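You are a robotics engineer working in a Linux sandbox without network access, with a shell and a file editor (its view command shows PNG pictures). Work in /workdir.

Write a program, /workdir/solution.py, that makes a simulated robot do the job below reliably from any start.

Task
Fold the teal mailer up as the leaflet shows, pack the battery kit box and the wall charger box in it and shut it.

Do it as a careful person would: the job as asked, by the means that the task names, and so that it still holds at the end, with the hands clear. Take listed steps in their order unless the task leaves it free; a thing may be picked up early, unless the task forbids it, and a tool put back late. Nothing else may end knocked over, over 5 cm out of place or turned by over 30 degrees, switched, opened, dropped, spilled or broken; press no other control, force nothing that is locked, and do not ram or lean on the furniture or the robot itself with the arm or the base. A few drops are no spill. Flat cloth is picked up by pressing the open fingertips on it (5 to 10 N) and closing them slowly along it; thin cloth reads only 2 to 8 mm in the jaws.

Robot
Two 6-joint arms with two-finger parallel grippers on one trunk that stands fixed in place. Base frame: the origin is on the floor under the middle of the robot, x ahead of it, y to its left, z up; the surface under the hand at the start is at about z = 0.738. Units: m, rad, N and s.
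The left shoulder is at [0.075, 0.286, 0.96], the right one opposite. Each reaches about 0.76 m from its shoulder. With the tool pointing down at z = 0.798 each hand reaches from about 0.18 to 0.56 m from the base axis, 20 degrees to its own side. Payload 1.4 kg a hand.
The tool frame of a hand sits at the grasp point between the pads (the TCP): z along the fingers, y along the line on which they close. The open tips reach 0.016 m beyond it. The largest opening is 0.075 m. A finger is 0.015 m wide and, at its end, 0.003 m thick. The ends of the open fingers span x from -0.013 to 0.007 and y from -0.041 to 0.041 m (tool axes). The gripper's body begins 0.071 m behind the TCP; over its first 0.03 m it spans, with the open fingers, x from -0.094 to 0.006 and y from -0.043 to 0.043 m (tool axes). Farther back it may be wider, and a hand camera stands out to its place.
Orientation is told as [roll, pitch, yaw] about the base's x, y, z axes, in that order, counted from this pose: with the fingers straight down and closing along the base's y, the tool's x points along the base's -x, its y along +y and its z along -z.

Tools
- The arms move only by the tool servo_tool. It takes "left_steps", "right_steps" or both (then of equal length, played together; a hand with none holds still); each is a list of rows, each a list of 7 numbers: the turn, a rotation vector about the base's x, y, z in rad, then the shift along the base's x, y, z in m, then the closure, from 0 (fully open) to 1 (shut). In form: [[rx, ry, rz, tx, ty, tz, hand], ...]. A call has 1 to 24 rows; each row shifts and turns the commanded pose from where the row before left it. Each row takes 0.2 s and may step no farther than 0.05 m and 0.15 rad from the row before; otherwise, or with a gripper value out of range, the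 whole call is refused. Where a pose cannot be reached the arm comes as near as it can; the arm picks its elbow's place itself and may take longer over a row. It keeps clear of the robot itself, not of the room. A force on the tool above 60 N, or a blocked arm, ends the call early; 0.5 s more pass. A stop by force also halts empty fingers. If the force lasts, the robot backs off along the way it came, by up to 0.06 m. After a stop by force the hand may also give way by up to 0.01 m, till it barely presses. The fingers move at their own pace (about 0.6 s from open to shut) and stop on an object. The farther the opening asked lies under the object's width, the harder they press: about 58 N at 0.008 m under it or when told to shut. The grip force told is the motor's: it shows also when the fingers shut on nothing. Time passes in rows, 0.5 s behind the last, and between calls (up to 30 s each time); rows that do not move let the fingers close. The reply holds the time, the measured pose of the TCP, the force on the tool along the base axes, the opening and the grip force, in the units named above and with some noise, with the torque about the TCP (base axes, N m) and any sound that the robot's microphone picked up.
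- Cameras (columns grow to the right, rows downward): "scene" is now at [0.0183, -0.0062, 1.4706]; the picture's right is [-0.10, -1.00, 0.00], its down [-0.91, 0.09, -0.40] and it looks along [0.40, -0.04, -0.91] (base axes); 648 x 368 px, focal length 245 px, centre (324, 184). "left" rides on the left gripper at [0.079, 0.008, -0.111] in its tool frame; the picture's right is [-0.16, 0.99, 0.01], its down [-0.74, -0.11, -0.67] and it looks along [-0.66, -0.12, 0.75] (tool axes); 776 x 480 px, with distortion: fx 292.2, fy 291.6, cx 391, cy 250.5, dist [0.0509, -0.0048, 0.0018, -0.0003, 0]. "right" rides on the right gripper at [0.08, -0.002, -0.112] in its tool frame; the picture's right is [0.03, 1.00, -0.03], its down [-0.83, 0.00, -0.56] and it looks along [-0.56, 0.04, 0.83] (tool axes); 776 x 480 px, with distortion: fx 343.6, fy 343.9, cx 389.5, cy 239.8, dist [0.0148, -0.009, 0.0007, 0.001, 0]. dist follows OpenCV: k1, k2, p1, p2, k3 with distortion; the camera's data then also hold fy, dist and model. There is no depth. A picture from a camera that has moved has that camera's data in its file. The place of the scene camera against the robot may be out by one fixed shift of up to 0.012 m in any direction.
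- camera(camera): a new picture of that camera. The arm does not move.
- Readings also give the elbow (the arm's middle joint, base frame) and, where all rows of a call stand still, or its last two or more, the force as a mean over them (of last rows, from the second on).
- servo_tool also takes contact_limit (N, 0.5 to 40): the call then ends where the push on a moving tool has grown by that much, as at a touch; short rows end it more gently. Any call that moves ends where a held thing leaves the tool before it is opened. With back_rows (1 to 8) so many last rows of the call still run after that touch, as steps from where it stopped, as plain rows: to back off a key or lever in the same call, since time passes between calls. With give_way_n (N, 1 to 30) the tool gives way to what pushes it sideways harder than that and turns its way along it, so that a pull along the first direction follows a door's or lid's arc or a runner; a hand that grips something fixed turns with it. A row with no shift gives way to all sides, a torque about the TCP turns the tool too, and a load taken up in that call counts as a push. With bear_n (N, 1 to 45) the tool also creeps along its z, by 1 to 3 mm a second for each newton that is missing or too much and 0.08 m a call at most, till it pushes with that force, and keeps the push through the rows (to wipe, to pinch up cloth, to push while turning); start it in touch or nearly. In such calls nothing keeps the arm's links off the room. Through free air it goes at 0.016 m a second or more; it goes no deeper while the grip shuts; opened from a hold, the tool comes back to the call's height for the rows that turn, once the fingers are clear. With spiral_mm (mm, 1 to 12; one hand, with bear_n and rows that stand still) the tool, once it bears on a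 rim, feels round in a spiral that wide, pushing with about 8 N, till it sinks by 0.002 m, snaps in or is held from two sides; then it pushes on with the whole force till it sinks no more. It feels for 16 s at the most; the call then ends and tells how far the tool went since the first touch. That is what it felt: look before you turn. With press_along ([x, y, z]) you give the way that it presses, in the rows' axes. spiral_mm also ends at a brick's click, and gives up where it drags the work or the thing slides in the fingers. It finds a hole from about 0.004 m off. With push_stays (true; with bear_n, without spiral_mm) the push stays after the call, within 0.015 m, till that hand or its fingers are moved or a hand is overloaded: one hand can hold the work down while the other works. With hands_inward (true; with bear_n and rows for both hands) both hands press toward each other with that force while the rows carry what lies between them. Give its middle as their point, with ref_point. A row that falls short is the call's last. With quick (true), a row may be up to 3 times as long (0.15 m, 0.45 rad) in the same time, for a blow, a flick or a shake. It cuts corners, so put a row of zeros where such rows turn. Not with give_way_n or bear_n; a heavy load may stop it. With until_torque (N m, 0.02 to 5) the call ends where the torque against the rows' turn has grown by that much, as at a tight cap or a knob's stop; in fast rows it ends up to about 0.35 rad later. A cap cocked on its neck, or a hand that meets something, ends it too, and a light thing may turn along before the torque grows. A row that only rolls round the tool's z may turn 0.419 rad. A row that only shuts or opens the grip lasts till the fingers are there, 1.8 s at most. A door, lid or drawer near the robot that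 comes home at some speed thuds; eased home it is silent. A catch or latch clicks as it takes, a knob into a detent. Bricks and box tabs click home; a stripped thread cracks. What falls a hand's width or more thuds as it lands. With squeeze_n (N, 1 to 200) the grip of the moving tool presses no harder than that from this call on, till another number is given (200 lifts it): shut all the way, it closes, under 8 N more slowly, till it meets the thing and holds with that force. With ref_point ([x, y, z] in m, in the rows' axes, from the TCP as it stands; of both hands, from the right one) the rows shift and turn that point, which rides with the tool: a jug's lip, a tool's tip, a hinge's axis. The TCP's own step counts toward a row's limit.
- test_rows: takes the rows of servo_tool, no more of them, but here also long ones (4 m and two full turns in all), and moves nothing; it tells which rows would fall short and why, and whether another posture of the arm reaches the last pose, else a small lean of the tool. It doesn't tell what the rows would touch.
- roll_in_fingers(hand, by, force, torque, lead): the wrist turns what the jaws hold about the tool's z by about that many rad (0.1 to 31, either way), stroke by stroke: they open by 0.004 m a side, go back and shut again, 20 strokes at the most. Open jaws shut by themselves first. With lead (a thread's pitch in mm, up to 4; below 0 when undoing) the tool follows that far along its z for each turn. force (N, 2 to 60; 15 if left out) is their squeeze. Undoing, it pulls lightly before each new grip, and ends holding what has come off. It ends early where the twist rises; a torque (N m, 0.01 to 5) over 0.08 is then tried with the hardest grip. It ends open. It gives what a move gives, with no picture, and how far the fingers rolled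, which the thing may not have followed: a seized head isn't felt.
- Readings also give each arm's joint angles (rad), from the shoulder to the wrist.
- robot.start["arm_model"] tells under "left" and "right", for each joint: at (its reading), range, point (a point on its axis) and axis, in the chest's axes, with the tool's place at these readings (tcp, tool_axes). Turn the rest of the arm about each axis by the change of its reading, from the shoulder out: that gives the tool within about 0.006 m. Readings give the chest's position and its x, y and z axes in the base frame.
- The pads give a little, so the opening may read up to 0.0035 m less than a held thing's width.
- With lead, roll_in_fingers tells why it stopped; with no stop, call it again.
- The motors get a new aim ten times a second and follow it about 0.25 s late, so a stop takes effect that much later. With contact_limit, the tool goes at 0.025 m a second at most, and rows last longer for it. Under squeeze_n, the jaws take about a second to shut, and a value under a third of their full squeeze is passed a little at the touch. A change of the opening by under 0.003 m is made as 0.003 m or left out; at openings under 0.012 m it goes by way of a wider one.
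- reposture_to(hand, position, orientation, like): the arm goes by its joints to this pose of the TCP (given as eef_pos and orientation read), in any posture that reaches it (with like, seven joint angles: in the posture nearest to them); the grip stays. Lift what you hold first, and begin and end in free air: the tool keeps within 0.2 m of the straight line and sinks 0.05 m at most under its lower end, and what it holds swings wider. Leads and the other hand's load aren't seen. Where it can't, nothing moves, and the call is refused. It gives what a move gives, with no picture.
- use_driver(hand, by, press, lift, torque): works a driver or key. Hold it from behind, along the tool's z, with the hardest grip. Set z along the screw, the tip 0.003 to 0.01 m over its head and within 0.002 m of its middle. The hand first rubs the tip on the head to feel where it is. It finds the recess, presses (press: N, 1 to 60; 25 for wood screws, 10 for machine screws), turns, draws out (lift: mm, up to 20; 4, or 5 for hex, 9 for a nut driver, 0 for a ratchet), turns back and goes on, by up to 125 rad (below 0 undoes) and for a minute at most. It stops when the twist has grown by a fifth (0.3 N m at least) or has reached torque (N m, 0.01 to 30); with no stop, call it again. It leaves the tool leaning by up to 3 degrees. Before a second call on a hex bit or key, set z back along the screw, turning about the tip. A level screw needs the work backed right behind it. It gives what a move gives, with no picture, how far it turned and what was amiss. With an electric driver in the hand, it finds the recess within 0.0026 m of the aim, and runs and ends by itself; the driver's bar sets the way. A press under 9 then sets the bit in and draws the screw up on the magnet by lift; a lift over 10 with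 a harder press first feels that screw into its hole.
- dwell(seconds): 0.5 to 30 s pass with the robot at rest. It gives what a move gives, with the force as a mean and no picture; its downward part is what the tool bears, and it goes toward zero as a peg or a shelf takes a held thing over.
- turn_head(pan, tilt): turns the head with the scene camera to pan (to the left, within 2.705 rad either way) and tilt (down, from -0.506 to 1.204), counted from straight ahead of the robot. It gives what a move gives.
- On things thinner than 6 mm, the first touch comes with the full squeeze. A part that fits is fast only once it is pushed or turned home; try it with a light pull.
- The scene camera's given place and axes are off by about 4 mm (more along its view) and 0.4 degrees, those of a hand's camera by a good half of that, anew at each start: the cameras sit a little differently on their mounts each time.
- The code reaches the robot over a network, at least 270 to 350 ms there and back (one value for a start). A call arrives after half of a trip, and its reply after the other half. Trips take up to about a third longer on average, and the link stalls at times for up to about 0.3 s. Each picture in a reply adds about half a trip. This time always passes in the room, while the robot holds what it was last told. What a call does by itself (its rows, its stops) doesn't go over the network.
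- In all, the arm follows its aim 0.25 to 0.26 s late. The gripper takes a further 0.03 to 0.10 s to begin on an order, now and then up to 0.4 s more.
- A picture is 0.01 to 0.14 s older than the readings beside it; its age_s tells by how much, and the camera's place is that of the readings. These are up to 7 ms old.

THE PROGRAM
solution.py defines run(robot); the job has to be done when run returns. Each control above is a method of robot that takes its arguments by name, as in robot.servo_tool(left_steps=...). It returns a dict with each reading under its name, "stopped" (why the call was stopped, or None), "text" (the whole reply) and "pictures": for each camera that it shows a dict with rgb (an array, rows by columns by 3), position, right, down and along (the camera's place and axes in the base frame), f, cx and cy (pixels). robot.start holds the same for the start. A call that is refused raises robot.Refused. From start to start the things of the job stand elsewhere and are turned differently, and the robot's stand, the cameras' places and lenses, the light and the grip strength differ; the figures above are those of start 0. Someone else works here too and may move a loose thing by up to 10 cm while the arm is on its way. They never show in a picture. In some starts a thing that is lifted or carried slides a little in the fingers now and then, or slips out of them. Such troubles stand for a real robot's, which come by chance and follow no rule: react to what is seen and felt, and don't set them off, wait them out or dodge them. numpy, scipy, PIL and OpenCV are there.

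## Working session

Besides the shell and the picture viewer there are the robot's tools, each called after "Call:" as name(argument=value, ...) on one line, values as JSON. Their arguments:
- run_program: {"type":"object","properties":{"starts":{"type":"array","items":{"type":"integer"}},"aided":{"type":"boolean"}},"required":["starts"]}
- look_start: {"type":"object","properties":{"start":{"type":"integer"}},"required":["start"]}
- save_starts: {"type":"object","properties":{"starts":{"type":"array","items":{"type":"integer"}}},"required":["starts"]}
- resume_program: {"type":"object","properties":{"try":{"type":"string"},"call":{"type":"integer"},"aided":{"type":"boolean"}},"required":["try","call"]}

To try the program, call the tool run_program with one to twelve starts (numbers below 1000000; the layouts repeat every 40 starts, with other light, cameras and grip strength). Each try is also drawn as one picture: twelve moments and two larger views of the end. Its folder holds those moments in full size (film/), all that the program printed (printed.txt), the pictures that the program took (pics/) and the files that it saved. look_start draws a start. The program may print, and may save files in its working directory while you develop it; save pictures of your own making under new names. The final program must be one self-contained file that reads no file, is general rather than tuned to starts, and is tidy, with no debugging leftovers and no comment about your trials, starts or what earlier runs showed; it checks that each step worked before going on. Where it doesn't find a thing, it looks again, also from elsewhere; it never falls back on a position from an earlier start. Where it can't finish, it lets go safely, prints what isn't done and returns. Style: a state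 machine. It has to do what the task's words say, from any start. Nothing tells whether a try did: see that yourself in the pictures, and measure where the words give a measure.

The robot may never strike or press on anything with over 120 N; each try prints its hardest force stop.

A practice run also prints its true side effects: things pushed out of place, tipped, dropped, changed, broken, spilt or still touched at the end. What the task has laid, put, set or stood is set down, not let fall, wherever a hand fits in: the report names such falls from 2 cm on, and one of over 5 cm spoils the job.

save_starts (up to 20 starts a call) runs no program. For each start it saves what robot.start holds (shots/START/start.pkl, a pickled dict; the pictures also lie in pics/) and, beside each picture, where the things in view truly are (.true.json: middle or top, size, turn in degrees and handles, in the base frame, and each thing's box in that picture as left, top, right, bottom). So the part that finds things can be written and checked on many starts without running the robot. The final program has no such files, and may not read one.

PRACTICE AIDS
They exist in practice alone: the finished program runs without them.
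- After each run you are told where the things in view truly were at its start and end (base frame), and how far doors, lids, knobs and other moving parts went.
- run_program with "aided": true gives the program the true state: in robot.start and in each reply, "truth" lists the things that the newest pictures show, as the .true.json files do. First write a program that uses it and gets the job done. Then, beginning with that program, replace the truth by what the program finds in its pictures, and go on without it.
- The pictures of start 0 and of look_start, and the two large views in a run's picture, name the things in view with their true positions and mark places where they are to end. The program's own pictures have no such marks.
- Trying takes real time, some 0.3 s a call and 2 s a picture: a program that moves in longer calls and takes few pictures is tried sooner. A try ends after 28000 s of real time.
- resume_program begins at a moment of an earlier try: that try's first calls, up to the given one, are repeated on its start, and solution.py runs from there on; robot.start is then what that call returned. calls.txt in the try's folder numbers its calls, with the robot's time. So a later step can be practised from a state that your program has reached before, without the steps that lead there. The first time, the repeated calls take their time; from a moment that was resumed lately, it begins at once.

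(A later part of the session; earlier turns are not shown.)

```bash
cd /workdir && ls && wc -l src/*.py exp/*.py && cat mk.sh && cat src/d_blank.py
```

```text
__pycache__
dry.py
exp
lib.py
mk.sh
mont.py
old
pics
reach.py
runs
shots
solution.py
src
start0
summ.py
tmp
top.py
tune.py
   82 src/a_math.py
  253 src/b_arm.py
  138 src/c_vision.py
   91 src/d_blank.py
  185 src/e_rig.py
  173 src/g_plan.py
  225 src/h_folds.py
  126 src/m_job.py
  102 src/z_dev.py
   38 exp/e10.py
   24 exp/e11.py
   14 exp/e12.py
   15 exp/e13.py
    9 exp/e14.py
   24 exp/e15.py
   12 exp/e16.py
   20 exp/e17.py
   18 exp/e18.py
   16 exp/e19.py
   44 exp/e2.py
   12 exp/e3.py
   18 exp/e4.py
   17 exp/e5.py
   20 exp/e6.py
   36 exp/e7.py
   31 exp/e8.py
   25 exp/e9.py
 1768 total
cat src/[a-y]_*.py src/z_dev.py $1 > solution.py; python3 -m py_compile solution.py


# ---------------------------------------------------------------- the mailer

def mailer_panels():
    """Name: parent, a point of the crease, the way out from it and the outline, all on the flat blank in mm."""
    def strip(x0, x1, y):
        return [(x0, -y), (x1, -y), (x1, y), (x0, y)]

    flap = [(265.4, 90.5), (306, 90.5), (314, 89), (321, 84.5), (326, 78), (327.5, 70)]
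    panels = {"base": (None, (0, 0), (1, 0), strip(-66.4, 66.4, 108.4)),
              "front": ("base", (-66.4, 0), (-1, 0), strip(-135.5, -66.4, 104.9)),
              "back": ("base", (66.4, 0), (1, 0), strip(66.4, 135.6, 104.9)),
              "lid": ("back", (135.6, 0), (1, 0), strip(135.6, 265.4, 97.2)),
              "flap": ("lid", (265.4, 0), (1, 0), flap + [(x, -y) for x, y in flap[::-1]])}
    ear = [(69, 104.9), (133.3, 104.9), (131, 141), (117.7, 165.7), (73, 165.7), (69, 162)]
    wing = [(138, 97.2), (140, 107), (145, 117), (152, 127), (163, 137), (176, 146.5), (192, 155), (238, 155),
            (257, 97.2)]
    for side, s in SIDE.items():
        for name, parent, x, y, outline in (
                ("front ear", "front", -66.4, 104.9, [(-x, y) for x, y in ear]),
                ("back ear", "back", 66.4, 104.9, ear),
                ("wing", "lid", 135.6, 97.2, wing),
                ("outer", "base", 0, 108.4, [(-67.5, 108.4), (67.5, 108.4), (67.5, 177.3), (-67.5, 177.3)]),
                ("top", side + " outer", 0, 177.3, [(-63.5, 177.3), (63.5, 177.3), (63.2, 184.3), (-63.2, 184.3)]),
                ("inner", side + " top", 0, 184.3, [(-63.2, 184.3), (63.2, 184.3), (60.5, 249), (-60.5, 249)])):
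            panels[f"{side} {name}"] = (parent, (x, s * y), (0, s), [(u, s * v) for u, v in outline])
    return panels


class Panel:
    def __init__(self, parent, crease, out, outline):
        self.parent = parent
        self.crease = np.r_[crease, 0] * MM
        self.out = np.r_[out, 0.0]
        self.axis = cross(self.out, EZ)
        corners = np.c_[outline, np.zeros(len(outline))] * MM
        if cross(corners, np.roll(corners, -1, 0))[:, 2].sum() < 0:
            corners = corners[::-1]
        self.corners = corners
        self.normals = cross(unit(np.roll(corners, -1, 0) - corners), EZ)
        self.sides = np.resize(np.c_[self.normals[:, :2], -(self.normals * corners).sum(1)], (12, 3))


PANELS = {name: Panel(*data) for name, data in mailer_panels().items()}
NAMES = list(PANELS)
SIDES = np.array([panel.sides for panel in PANELS.values()])


class Mailer:
    """The pose of the mailer's base and the angle of each crease in degrees."""

    def __init__(self, place, angles=None):
        self.place = place
        self.angles = dict.fromkeys(NAMES[1:], 0.0) | (angles or {})
        self.frames = {"base": place}
        for name, angle in self.angles.items():
            panel = PANELS[name]
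            turn = rotv(angle * DEG * panel.axis)
            self.frames[name] = self.frames[panel.parent] @ pose(panel.crease - turn @ panel.crease, turn)
        self.stack = np.array(list(self.frames.values()))
        self.heading = np.arctan2(-place[0, 1], place[1, 1])
        self.level = rotv(self.heading * EZ)

    def bent(self, angles, fixed="base"):
        """The mailer with these creases at new angles, while one panel stays where it is."""
        new = Mailer(self.place, self.angles | angles)
        if fixed == "base":
            return new
        return Mailer(self.frames[fixed] @ inv(new.frames[fixed]) @ self.place, new.angles)

    def lying(self):
        """The mailer with its base turned down onto the table about the back wall's crease."""
        return Mailer(pose(self.point("base", 66.4, 0), self.level) @ pose([-66.4 * MM, 0, 0]), self.angles)

    def point(self, name, x, y, z=0.0):
        """Where the point of a panel is now that lies at x, y, z (mm) on the flat blank."""
        return apply(self.frames[name], np.array([x, y, z]) * MM)

    def vector(self, name, x, y, z):
        return self.frames[name][:3, :3] @ [x, y, z]

    def locate(self, points):
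        """For each panel and point: how far it lies beyond the outline, and how high over the middle of the card."""
        local = (points - self.stack[:, None, :3, 3]) @ self.stack[:, :3, :3]
        beyond = (SIDES[..., :2] @ local[..., :2].transpose(0, 2, 1) + SIDES[..., 2:]).max(1)
        return np.maximum(beyond, 0), local[..., 2]

    def gaps(self, balls):
        beyond, height = self.locate(balls[:, :3])
        return np.hypot(beyond, np.maximum(np.abs(height) - HALF_CARD, 0)) - balls[:, 3]
```

```bash
cd /workdir && cat src/a_math.py src/b_arm.py src/e_rig.py
```

```text
import heapq
import re
from dataclasses import dataclass, replace
from functools import lru_cache, partial

import cv2
import numpy as np
from scipy.spatial.distance import cdist
from scipy.spatial.transform import Rotation

HANDS = ("left", "right")
SIDE = {"left": 1, "right": -1}
OTHER = {"left": "right", "right": "left"}
MM = 1e-3
DEG = np.pi / 180
EX, EY, EZ = np.eye(3)


# ---------------------------------------------------------------- geometry

def unit(v):
    v = np.asarray(v, float)
    return v / (np.linalg.norm(v, axis=-1, keepdims=True) + 1e-12)


def cross(a, b):
    a, b = np.asarray(a), np.asarray(b)
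    return a[..., [1, 2, 0]] * b[..., [2, 0, 1]] - a[..., [2, 0, 1]] * b[..., [1, 2, 0]]


def rotv(v):
    v = np.asarray(v, float)
    angle = np.sqrt(v @ v)
    if angle < 1e-12:
        return np.eye(3)
    x, y, z = v / angle
    k = np.array([[0, -z, y], [z, 0, -x], [-y, x, 0]])
    return np.eye(3) + np.sin(angle) * k + (1 - np.cos(angle)) * (k @ k)


def logr(rot):
    axis = np.array([rot[2, 1] - rot[1, 2], rot[0, 2] - rot[2, 0], rot[1, 0] - rot[0, 1]]) / 2
    sine, cosine = np.sqrt(axis @ axis), (rot.trace() - 1) / 2
    if cosine < -0.9:
        return Rotation.from_matrix(rot).as_rotvec()
    return axis * (np.arctan2(sine, cosine) / sine if sine > 1e-9 else 1.0)


def turn_about(axis, a, b):
    """The angle about the axis that leads from direction a to direction b."""
    return np.arctan2(cross(a, b) @ axis, a @ b - (a @ axis) * (b @ axis))


def pose(p=(0, 0, 0), rot=None):
    t = np.eye(4)
    t[:3, 3] = p
    if rot is not None:
        t[:3, :3] = rot
    return t


def inv(t):
    return pose(-t[:3, :3].T @ t[:3, 3], t[:3, :3].T)


def apply(t, points):
    return np.asarray(points, float) @ t[:3, :3].T + t[:3, 3]


def gap(a, b):
    """Shift and turn that lead from pose a to pose b."""
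    return b[:3, 3] - a[:3, 3], logr(b[:3, :3] @ a[:3, :3].T)


def blend(a, b, u):
    shift, turn = gap(a, b)
    return pose(a[:3, 3] + u * shift, rotv(u * turn) @ a[:3, :3])


def wrap(angle, period=2 * np.pi):
    return (angle + period / 2) % period - period / 2


# ---------------------------------------------------------------- arms

JOINTS = [0, 1, 3, 4, 5, 6]
TOOL_DOWN = np.diag([-1.0, 1.0, -1.0])
TIP = pose([0, 0, 0.016])
WIDE = 75.0
EASY = np.array([0.16, 0.16, 0.43, 0.16, 0.3, 0.16])
STIFFNESS = np.array([80.0, 80, 80, 10, 10, 10])

# An arm's errors: joint zeros, base pose, sag under load, link lengths, play, camera mount.
ZERO, BASE, SAG, LENGTH, PLAY, MOUNT = (slice(0, 6), slice(6, 12), slice(12, 18), slice(18, 21),
                                        slice(21, 27), slice(27, 33))
ERROR_MEAN = np.r_[np.zeros(12), 0, 0.001, 0.0005, 0.007, 0.007, 0.005, np.zeros(3), np.full(6, -0.0015),
                   np.zeros(6)]
ERROR_SPREAD = np.r_[0.02, 0.02, 0.02, 0.05, 0.04, 0.04, np.full(3, 0.012), np.full(3, 0.015),
                     1e-6, 0.001, 0.002, 0.005, 0.005, 0.005, np.full(3, 0.005), np.full(6, 0.0012),
                     0.002, 0.002, 0.003, np.full(3, 0.004)]


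def finger_balls():
    """Balls (x, y, z, radius) that fill one shut finger, in the fingertip's frame."""
    balls = []
    for depth in (1, 4, 7, 11, 16, 22, 29, 37, 46, 56, 67, 78):
        thick = np.interp(depth, [0, 20, 50, 70], [2, 7.5, 21, 29])
        back = np.interp(depth, [0, 51, 62, 70], [-7, -50, -68, -92])
        radius = min(thick / 2, 6)
        for x in np.linspace(6 - radius, back + radius, 3 + depth // 12):
            balls += [(x, y, -depth, radius) for y in {radius, thick - radius}]
    return np.array(balls) * MM


FINGER = finger_balls()
PALM = np.array([(x, y, -97, 11) for x in np.linspace(-83, -5, 5) for y in np.linspace(-37, 37, 5)]
                + [(-44, 0, z, 30) for z in range(-125, -190, -15)] + [(-80, 0, -114, 17)]) * MM
DECK = np.array([[-0.2, -0.45, 0.795], [0.15, 0.45, 0.855]])


def fingers(opening):
    finger = FINGER + [0, opening / 2 * MM, 0, 0]
    return np.vstack([finger, finger * [1, -1, 1, 1]])


def carry(t, balls):
    return np.c_[apply(t, balls[:, :3]), balls[:, 3]]


def ball_gap(a, b):
    return (cdist(a[:, :3], b[:, :3]) - a[:, 3:] - b[:, 3]).min()


def deck_gap(balls):
    outside = np.maximum(DECK[0] - balls[:, :3], balls[:, :3] - DECK[1])
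    return (np.linalg.norm(np.maximum(outside, 0), axis=1) + np.minimum(outside.max(1), 0) - balls[:, 3]).min()


def read_pose(reply, hand):
    turn = Rotation.from_euler("xyz", reply[hand + "_orientation"]).as_matrix()
    return pose(reply[hand + "_eef_pos"], turn @ TOOL_DOWN)


class Arm:
    """Kinematics of one arm, what is known of its errors, and how its soft joints trail their aim."""

    def __init__(self, start, hand):
        model = start["arm_model"][hand]
        self.hand = hand
        chest = np.round(start["chest position"], 3)
        self.q0 = np.array(model["at"])[JOINTS]
        self.points = np.array(model["point"])[JOINTS] + chest
        self.axes = unit(np.array(model["axis"])[JOINTS])
        self.low, self.high = np.array(model["range"])[JOINTS].T
        self.tcp0 = pose(model["tcp"] + chest, Rotation.from_matrix(np.array(model["tool_axes"]).T).as_matrix())
        self.mount = inv(read_pose(start, hand)) @ picture_pose(start["pictures"][hand])
        self.errors = ERROR_MEAN.copy()
        self.sightings = []
        self.q = self.q0.copy()
        self.goal_q = self.q0.copy()
        self.aim_q = self.q0.copy()
        self.aim = self.tcp0.copy()
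        self.aim_known = True
        self.way = np.zeros(6)
        self.trim = np.zeros(6)
        self.push = np.zeros(3)
        self.opening = WIDE
        # The lag of each joint is linear in (1, load, way, way * |load|).
        self.lag = np.zeros((6, 4))
        self.lag[:, 2] = [0.006, 0.008, 0.008, 0.018, 0.014, 0.012]
        self.lag[1:3, 3] = 0.0013
        spread = [[0.004, 1e-6, 0.004, 1e-6]] + [[0.004, 0.001, 0.004, 0.0007]] * 2 + [[0.005, 0.01, 0.007, 0.01]] * 3
        self.lag_cov = np.array([np.diag(s) ** 2 for s in spread])
        self.take(start)
        aside = pose([0.27, SIDE[hand] * 0.5, 0.96], attitude(SIDE[hand] * 20, 10))
        self.rest = self.reach(aside)[0]

    def take(self, reply):
        rough = np.array(reply[self.hand + "_joint angles"])[JOINTS]
        tcp, jac = self.jacobian(rough)
        shift, turn = gap(tcp, read_pose(reply, self.hand))
        weight = np.r_[np.full(3, 1 / 0.0001), np.full(3, 1 / 0.0005)]
        rows = np.vstack([jac * weight[:, None], np.eye(6) / 0.001])
        self.q = rough + np.linalg.lstsq(rows, np.r_[np.r_[shift, turn] * weight, np.zeros(6)], rcond=None)[0]
        self.force = np.array(reply.get(self.hand + "_mean force", reply[self.hand + "_force"]))
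        self.width = reply[self.hand + "_width"]

    def chain(self, q):
        rot, shift = np.eye(3), np.zeros(3)
        points, axes = np.zeros((6, 3)), np.zeros((6, 3))
        for j in range(6):
            points[j], axes[j] = rot @ self.points[j] + shift, rot @ self.axes[j]
            rot = rot @ rotv(self.axes[j] * (q[j] - self.q0[j]))
            shift = points[j] - rot @ self.points[j]
        return pose(shift, rot) @ self.tcp0, points, axes

    def jacobian(self, q):
        tcp, points, axes = self.chain(q)
        return tcp, np.vstack([cross(axes, tcp[:3, 3] - points).T, axes.T])

    def load(self, q, push=(0, 0, 0)):
        """The torque at each joint of the arm's own weight and of a push with the fingertips."""
        tcp, p, axes = self.chain(q)
        mass = np.array([0, 1.5, 1.0, 0.45, 0.4, 0.75])
        centre = np.array([p[0], (p[1] + p[2]) / 2, (p[2] + p[3]) / 2, p[4], p[5], apply(tcp, [-0.035, 0, -0.09])])
        moment = np.cumsum((mass[:, None] * centre)[::-1], 0)[::-1] - np.cumsum(mass[::-1])[::-1, None] * p
        weight = 9.81 * (moment[:, 0] * axes[:, 1] - moment[:, 1] * axes[:, 0])
        return weight - cross(axes, (tcp @ TIP)[:3, 3] - p) @ push

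    def true_tcp(self, q, way, errors=None, load=None):
        e = self.errors if errors is None else errors
        load = self.load(q, self.push) if load is None else load
        tcp, p, _ = self.chain(q + e[ZERO] + e[SAG] * load + e[PLAY] * way)
        tcp[:3, 3] += e[LENGTH] @ (p[[2, 3, 5]] - p[[1, 2, 3]]) - self.points[0]
        return pose(self.points[0] + e[BASE][:3], rotv(e[BASE][3:])) @ tcp

    def true_camera(self, q, way, errors=None, load=None):
        e = self.errors if errors is None else errors
        return self.true_tcp(q, way, e, load) @ self.mount @ pose(e[MOUNT][:3], rotv(e[MOUNT][3:]))

    @property
    def tip(self):
        return self.true_tcp(self.q, self.way) @ TIP

    @property
    def goal(self):
        return self.true_tcp(self.goal_q, self.way) @ TIP

    def hand_balls(self, opening):
        """Balls that fill the gripper and its camera, in the fingertips' frame."""
        case = self.mount[:3, 3] - TIP[:3, 3] - 0.011 * self.mount[:3, 2]
        stalk = np.linspace([*case, 0.006], [-0.02, 0, case[2], 0.006], 9)
        return np.vstack([fingers(opening), PALM, stalk, [(*case, 0.017)]])

    def balls(self, q, opening, push=None):
        """Balls that fill the arm from the elbow on; with a push, where the robot takes its aim for that to lie."""
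        tcp, p, axes = self.chain(q + (self.errors[ZERO] if push is None else self.lead(q, push)))
        wrist = unit(p[4] - p[5] + 0.0353 * tcp[:3, 2])
        links = [(*(p[4] + u * wrist), 0.032) for u in (0.012, 0.036)]
        links += [(*(p[3] + u * axes[3]), 0.034) for u in (-0.012, 0.012)] + [(*(p[3] + p[4]) / 2, 0.03)]
        links = np.vstack([links, np.linspace([*p[2], 0.06], [*p[3], 0.03], 9)[:-1]])
        true = self.true_tcp(q, self.way) if push is None else tcp
        return np.vstack([carry(true @ TIP, self.hand_balls(opening)), carry(true @ inv(tcp), links)])

    def solve(self, target, q, forward=None, margin=0.05):
        """Joint angles near q that bring the fingertips to the target, and by how much they miss it."""
        forward = forward or (lambda q: self.true_tcp(q, self.way) @ TIP)
        last = np.inf
        for k in range(25):
            shift, turn = gap(forward(q), target)
            miss = np.r_[shift, 0.2 * turn]
            if miss @ miss < 1e-9 or (k > 5 and abs(miss @ miss - last) < 0.02 * last):
                break
            last = miss @ miss
            jac = self.jacobian(q)[1] * np.r_[1, 1, 1, 0.2, 0.2, 0.2][:, None]
            step = jac.T @ np.linalg.solve(jac @ jac.T + 2e-5 * np.eye(6), miss)
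            q = np.clip(q + step * min(1, 0.4 / np.abs(step).max()), self.low + margin, self.high - margin)
        return q, np.sqrt(miss @ miss)

    def ideal_joints(self, target):
        """The joint angles of a faultless arm without stops for a pose of the fingertips, and how far it falls short."""
        q, p, axes = self.q0.copy(), self.points, self.axes
        centre = p[5] + axes[5] * ((p[4] - p[5]) @ axes[5])
        upper, fore, short = np.linalg.norm([p[2] - p[1], p[3] - p[2], centre - p[3]], axis=1)
        moved = target @ inv(self.tcp0 @ TIP)
        turns = [turn_about(axes[0], centre - p[0], apply(moved, centre) - p[0])]
        back = rotv(-turns[0] * axes[0])
        wrist, rot = p[0] + back @ (apply(moved, centre) - p[0]), back @ moved[:3, :3]
        along = rot @ self.tcp0[:3, 2]
        span = wrist - short * unit(along - (along @ axes[1]) * axes[1]) - p[1]
        bend = np.arccos(np.clip((span @ span - upper ** 2 - fore ** 2) / (2 * upper * fore), -0.99, 0.99))
        elbow = bend - turn_about(axes[2], p[2] - p[1], p[3] - p[2])
        turns += [turn_about(axes[1], p[2] - p[1] + rotv(elbow * axes[2]) @ (p[3] - p[2]), span), elbow]
        done = rotv(turns[1] * axes[1]) @ rotv(elbow * axes[2])
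        for j, was, wanted in ((3, cross(axes[1], self.tcp0[:3, 2]), cross(axes[1], along)), (4, self.tcp0[:3, 2], along),
                               (5, self.tcp0[:3, 0], rot @ self.tcp0[:3, 0])):
            turns.append(turn_about(axes[j], was, done.T @ wanted))
            done = done @ rotv(turns[j] * axes[j])
        middle = (self.low + self.high) / 2
        return middle + wrap(q + turns - middle), max(0, np.linalg.norm(span) - 0.995 * (upper + fore))

    def reach(self, target):
        """Joint angles for a true pose of the fingertips, and how far (about in m) it lies outside easy reach."""
        q = self.ideal_joints(target)[0]
        error = inv(self.true_tcp(q - self.errors[ZERO], self.way) @ TIP) @ self.chain(q)[0] @ TIP
        q, short = self.ideal_joints(target @ error)
        q -= self.errors[ZERO]
        return q, short + 0.05 * (EASY - np.minimum(q - self.low, self.high - q)).max()

    def solve_read(self, target, q):
        return self.solve(target, q, lambda q: self.chain(q)[0], -0.05)[0]

    def lag_terms(self, q):
        load = self.load(q)
        return np.c_[np.ones(6), load, self.way, self.way * np.abs(load)]

    def lead(self, q, push):
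        tcp, points, axes = self.chain(q)
        return cross(axes, (tcp @ TIP)[:3, 3] - points) @ push / STIFFNESS

    def row_to(self, q):
        """The aim and opening for a servo row; the aim leads the joints by their lag, so that they come to rest at q."""
        self.way = np.clip(self.way + (q - self.goal_q) / 0.003, -1, 1)
        self.goal_q = q
        lead = (self.lag_terms(q) * self.lag).sum(1) + self.trim + self.lead(q, self.push)
        self.aim_q = np.clip(q + lead, self.low + 0.01, self.high - 0.01)
        return self.chain(self.aim_q)[0], self.opening

    def learn_lag(self):
        terms = self.lag_terms(self.q)
        for j in np.flatnonzero(np.abs(self.way) > 0.99):
            gain = self.lag_cov[j] @ terms[j]
            gain /= terms[j] @ gain + 0.004 ** 2
            self.lag[j] += gain * np.clip(self.aim_q[j] - self.q[j] - terms[j] @ self.lag[j], -0.03, 0.03)
            self.lag_cov[j] -= np.outer(gain, terms[j] @ self.lag_cov[j])
            self.lag_cov[j, 0, 0] += 0.0005 ** 2

    def calibrate(self):
        """Fit the arm's errors to the camera poses that its pictures gave."""
        def misfit(errors):
            out = []
            for q, way, load, seen, whiten in self.sightings:
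                d = inv(seen) @ self.true_camera(q, way, errors, load)
                out.append(whiten @ np.r_[d[:3, 3], logr(d[:3, :3])])
            return np.array(out)

        for k in range(5):
            now = misfit(self.errors)
            trust = np.repeat(1 / np.sqrt(1 + (now ** 2).mean(1) / (4 if k > 1 else 1e4)), 6)
            slopes = [(misfit(self.errors + 1e-3 * step) - now).ravel() / 1e-3 for step in np.diag(ERROR_SPREAD)]
            rows = np.vstack([np.array(slopes).T * trust[:, None], np.eye(len(ERROR_MEAN))])
            wanted = np.r_[-now.ravel() * trust, (ERROR_MEAN - self.errors) / ERROR_SPREAD]
            self.errors = self.errors + ERROR_SPREAD * np.linalg.lstsq(rows, wanted, rcond=None)[0]
        return np.sqrt((misfit(self.errors) ** 2).mean(1))


# ---------------------------------------------------------------- the robot as a whole

class Trouble(Exception):
    """A step did not work out."""


def attitude(heading, tilt=0.0, roll=0.0):
    """A hand's turn, in degrees: its body lies towards the heading from its tips; tilt swings the tips that way."""
    return rotv(heading * DEG * EZ) @ rotv(roll * DEG * EX) @ rotv(-tilt * DEG * EY) @ TOOL_DOWN


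@dataclass
class Stop:
    """A pose of the fingertips on a path, the opening (mm) and push (N) there, and what the mailer does then."""
    pose: np.ndarray
    opening: float = 0.0
    force: tuple = (0.0, 0.0, 0.0)
    mailer: Mailer = None
    touch: tuple = ()
    speed: float = 0.08
    pause: int = 0
    exact: bool = False
    tell: bool = False
    held: bool = True

    def shifted(self, by, **changes):
        return replace(self, pose=pose(by) @ self.pose, **changes)

    def rows_from(self, last):
        shift, turn = gap(last.pose, self.pose)
        return 1 + int(max(np.linalg.norm(shift) / (0.2 * self.speed), np.linalg.norm(turn) / min(0.1, 1.5 * self.speed),
                           np.linalg.norm(np.subtract(self.force, last.force)) / 4,
                           abs(self.opening - last.opening) / 8 * (self.speed < 0.07)))


class Rig:
    """Moves the fingertips to true poses and takes pictures."""

    def __init__(self, robot):
        self.robot = robot
        self.arms = {hand: Arm(robot.start, hand) for hand in HANDS}
        self.scene_fix = np.eye(4)
        self.heard = ""

    def call(self, name, **arguments):
        reply = getattr(self.robot, name)(**arguments)
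        for arm in self.arms.values():
            arm.take(reply)
        return reply

    def look(self, name):
        view = View(name, self.robot.camera(camera=name)["pictures"][name])
        if name == "scene":
            view.pose = view.pose @ self.scene_fix
        else:
            arm = self.arms[name]
            arm.q = arm.solve_read(view.pose @ inv(arm.mount), arm.q)
            view.pose = arm.true_camera(arm.q, arm.way)
        return view

    def send(self, aims, **options):
        """Send one call's worth of aims. Gives how many are done, and why the call was cut short if it was."""
        rows, ends = {hand: [] for hand in aims}, [0]
        count = len(next(iter(aims.values())))
        for k in range(int(np.ceil(count / np.ceil(count / 22)))):
            gaps = {hand: gap(self.arms[hand].aim, aims[hand][k][0]) for hand in aims}
            pieces = 1 + int(max(max(np.linalg.norm(shift) / 0.048, np.linalg.norm(turn) / 0.145)
                                 for shift, turn in gaps.values()))
            if k and ends[-1] + pieces > 24:
                break
            ends.append(ends[-1] + pieces)
            for hand, (shift, turn) in gaps.items():
                self.arms[hand].aim, opening = aims[hand][k]
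                rows[hand] += [np.r_[turn / pieces, shift / pieces, np.clip(1 - opening / WIDE, 0, 1)].tolist()] * pieces
        reply = self.call("servo_tool", **{hand + "_steps": rows[hand] for hand in aims}, **options)
        why = reply["stopped"] or next((line for line in reply["text"].split("\n") if "out of reach" in line), None)
        if not why:
            return len(ends) - 1, None
        for hand in aims:
            self.arms[hand].aim, self.arms[hand].aim_known = read_pose(reply, hand), False
        print("cut", [(h, a.force) for h, a in self.arms.items()])
        row = re.search(r"row (\d+)", why)
        return int(np.searchsorted(ends, int(row[1]) if row else 1)) - 1, why

    def play(self, aims, carrying=False, **options):
        """Go through lists of aims. Card that slips from between the fingers is no reason to stop."""
        slips = 0
        while any(aims.values()):
            done, why = self.send(aims, **options)
            slips += bool(why)
            if why and (carrying or slips > 8 or "left the tool" not in why):
                raise Trouble(why)
            aims = {hand: rest[done:] for hand, rest in aims.items()}

    def fix_aim(self, hand):
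        """After a call that was cut short, tell the robot the hand's aim anew."""
        arm = self.arms[hand]
        turn = Rotation.from_matrix(arm.aim[:3, :3] @ TOOL_DOWN).as_euler("xyz")
        try:
            self.call("reposture_to", hand=hand, position=arm.aim[:3, 3].tolist(), orientation=turn.tolist(),
                      like=np.insert(arm.aim_q, 2, 0).tolist())
            arm.aim_known = True
        except self.robot.Refused as refusal:
            print(refusal)

    def move(self, paths, **options):
        """Lead the fingertips along straight lines through stops; the hands pass their k-th stops together."""
        arms = {hand: self.arms[hand] for hand in paths}
        last = {hand: Stop(arm.goal, arm.opening, arm.push) for hand, arm in arms.items()}
        rows, first = {hand: [] for hand in paths}, {hand: arm.opening for hand, arm in arms.items()}
        for stops in zip(*paths.values()):
            stops = dict(zip(paths, stops))
            count = max(stops[hand].rows_from(last[hand]) for hand in paths)
            for hand, arm in arms.items():
                a, b = last[hand], stops[hand]
                for u in np.arange(1, count + 1) / count:
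                    arm.push = (1 - u) * np.asarray(a.force) + u * np.asarray(b.force)
                    arm.opening = (1 - u) * a.opening + u * b.opening
                    q, miss = arm.solve(blend(a.pose, b.pose, u), arm.goal_q)
                    if miss > 0.004:
                        print("miss", hand, miss, q)
                    rows[hand].append(arm.row_to(q))
                rows[hand] += [arm.row_to(arm.goal_q)] * max(stop.pause for stop in stops.values())
            last = stops
        if any(opening != first[hand] for hand in paths for _, opening in rows[hand]):
            # The fingers answer about a row sooner than the arm.
            for hand in paths:
                aims, openings = zip(*rows[hand])
                rows[hand] = list(zip(aims + aims[-1:], (first[hand],) + openings))
        self.play(rows, **options)

    def settle(self, hands, within=0.0012, tries=3):
        """Trim the aims until the fingertips rest where they should."""
        for _ in range(tries):
            rows = {}
            for hand in hands:
                arm = self.arms[hand]
                if np.linalg.norm(gap(arm.tip, arm.goal)[0]) > within:
                    goal = arm.goal_q
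                    short = goal - arm.q
                    arm.trim += 0.8 * short * (short * arm.way > 0)
                    arm.trim += 0.5 * short * (short * arm.way <= 0)
                    arm.goal_q = goal - short * (np.abs(short) > 0.002)
                    rows[hand] = [arm.row_to(goal)]
            if not rows:
                return
            self.play(rows)

    def press_on(self, hand, within=0.001, tries=4):
        """Push harder until the fingertips have got as far as they should against what resists them."""
        arm = self.arms[hand]
        way = unit(arm.push)
        for _ in range(tries):
            short = gap(arm.tip, arm.goal)[0] @ way
            if short < within:
                return
            stiffness = 1 / (arm.jacobian(arm.goal_q)[1][:3] @ arm.lead(arm.goal_q, way) @ way)
            self.move({hand: [Stop(arm.goal, arm.opening, arm.push + min(3.0, 0.3 + stiffness * short) * way)]})

    def open_to(self, hand, opening, **options):
        if opening != self.arms[hand].opening:
            self.arms[hand].opening = opening
            self.play({hand: [(self.arms[hand].aim, opening)]}, **options)

    def swing(self, routes):
        """Go by the joints through these lists of joint angles, all hands in the same time."""
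        ways, lengths = {}, {}
        for hand, route in routes.items():
            arm = self.arms[hand]
            knots = [arm.goal_q, *route]
            ways[hand] = np.vstack([knots[0]] + [np.linspace(a, b, 9)[1:] for a, b in zip(knots, knots[1:])])
            poses = [arm.chain(q)[0] for q in ways[hand]]
            lengths[hand] = np.cumsum([0] + [max(np.linalg.norm(shift) / 0.04, np.linalg.norm(turn) / 0.13, 1e-6)
                                             for shift, turn in map(gap, poses, poses[1:])])
        sizes = np.r_[0.3, np.ones(int(max(length[-1] for length in lengths.values()))), 0.5, 0.2, 0.06]
        rows = {}
        for hand, length in lengths.items():
            arm, rows[hand] = self.arms[hand], []
            for u in np.cumsum(sizes) / sizes.sum() * length[-1]:
                arm.trim *= 0.7
                rows[hand].append(arm.row_to(np.array([np.interp(u, length, joint) for joint in ways[hand].T])))
        self.play(rows)
        for hand in routes:
            self.arms[hand].learn_lag()
```

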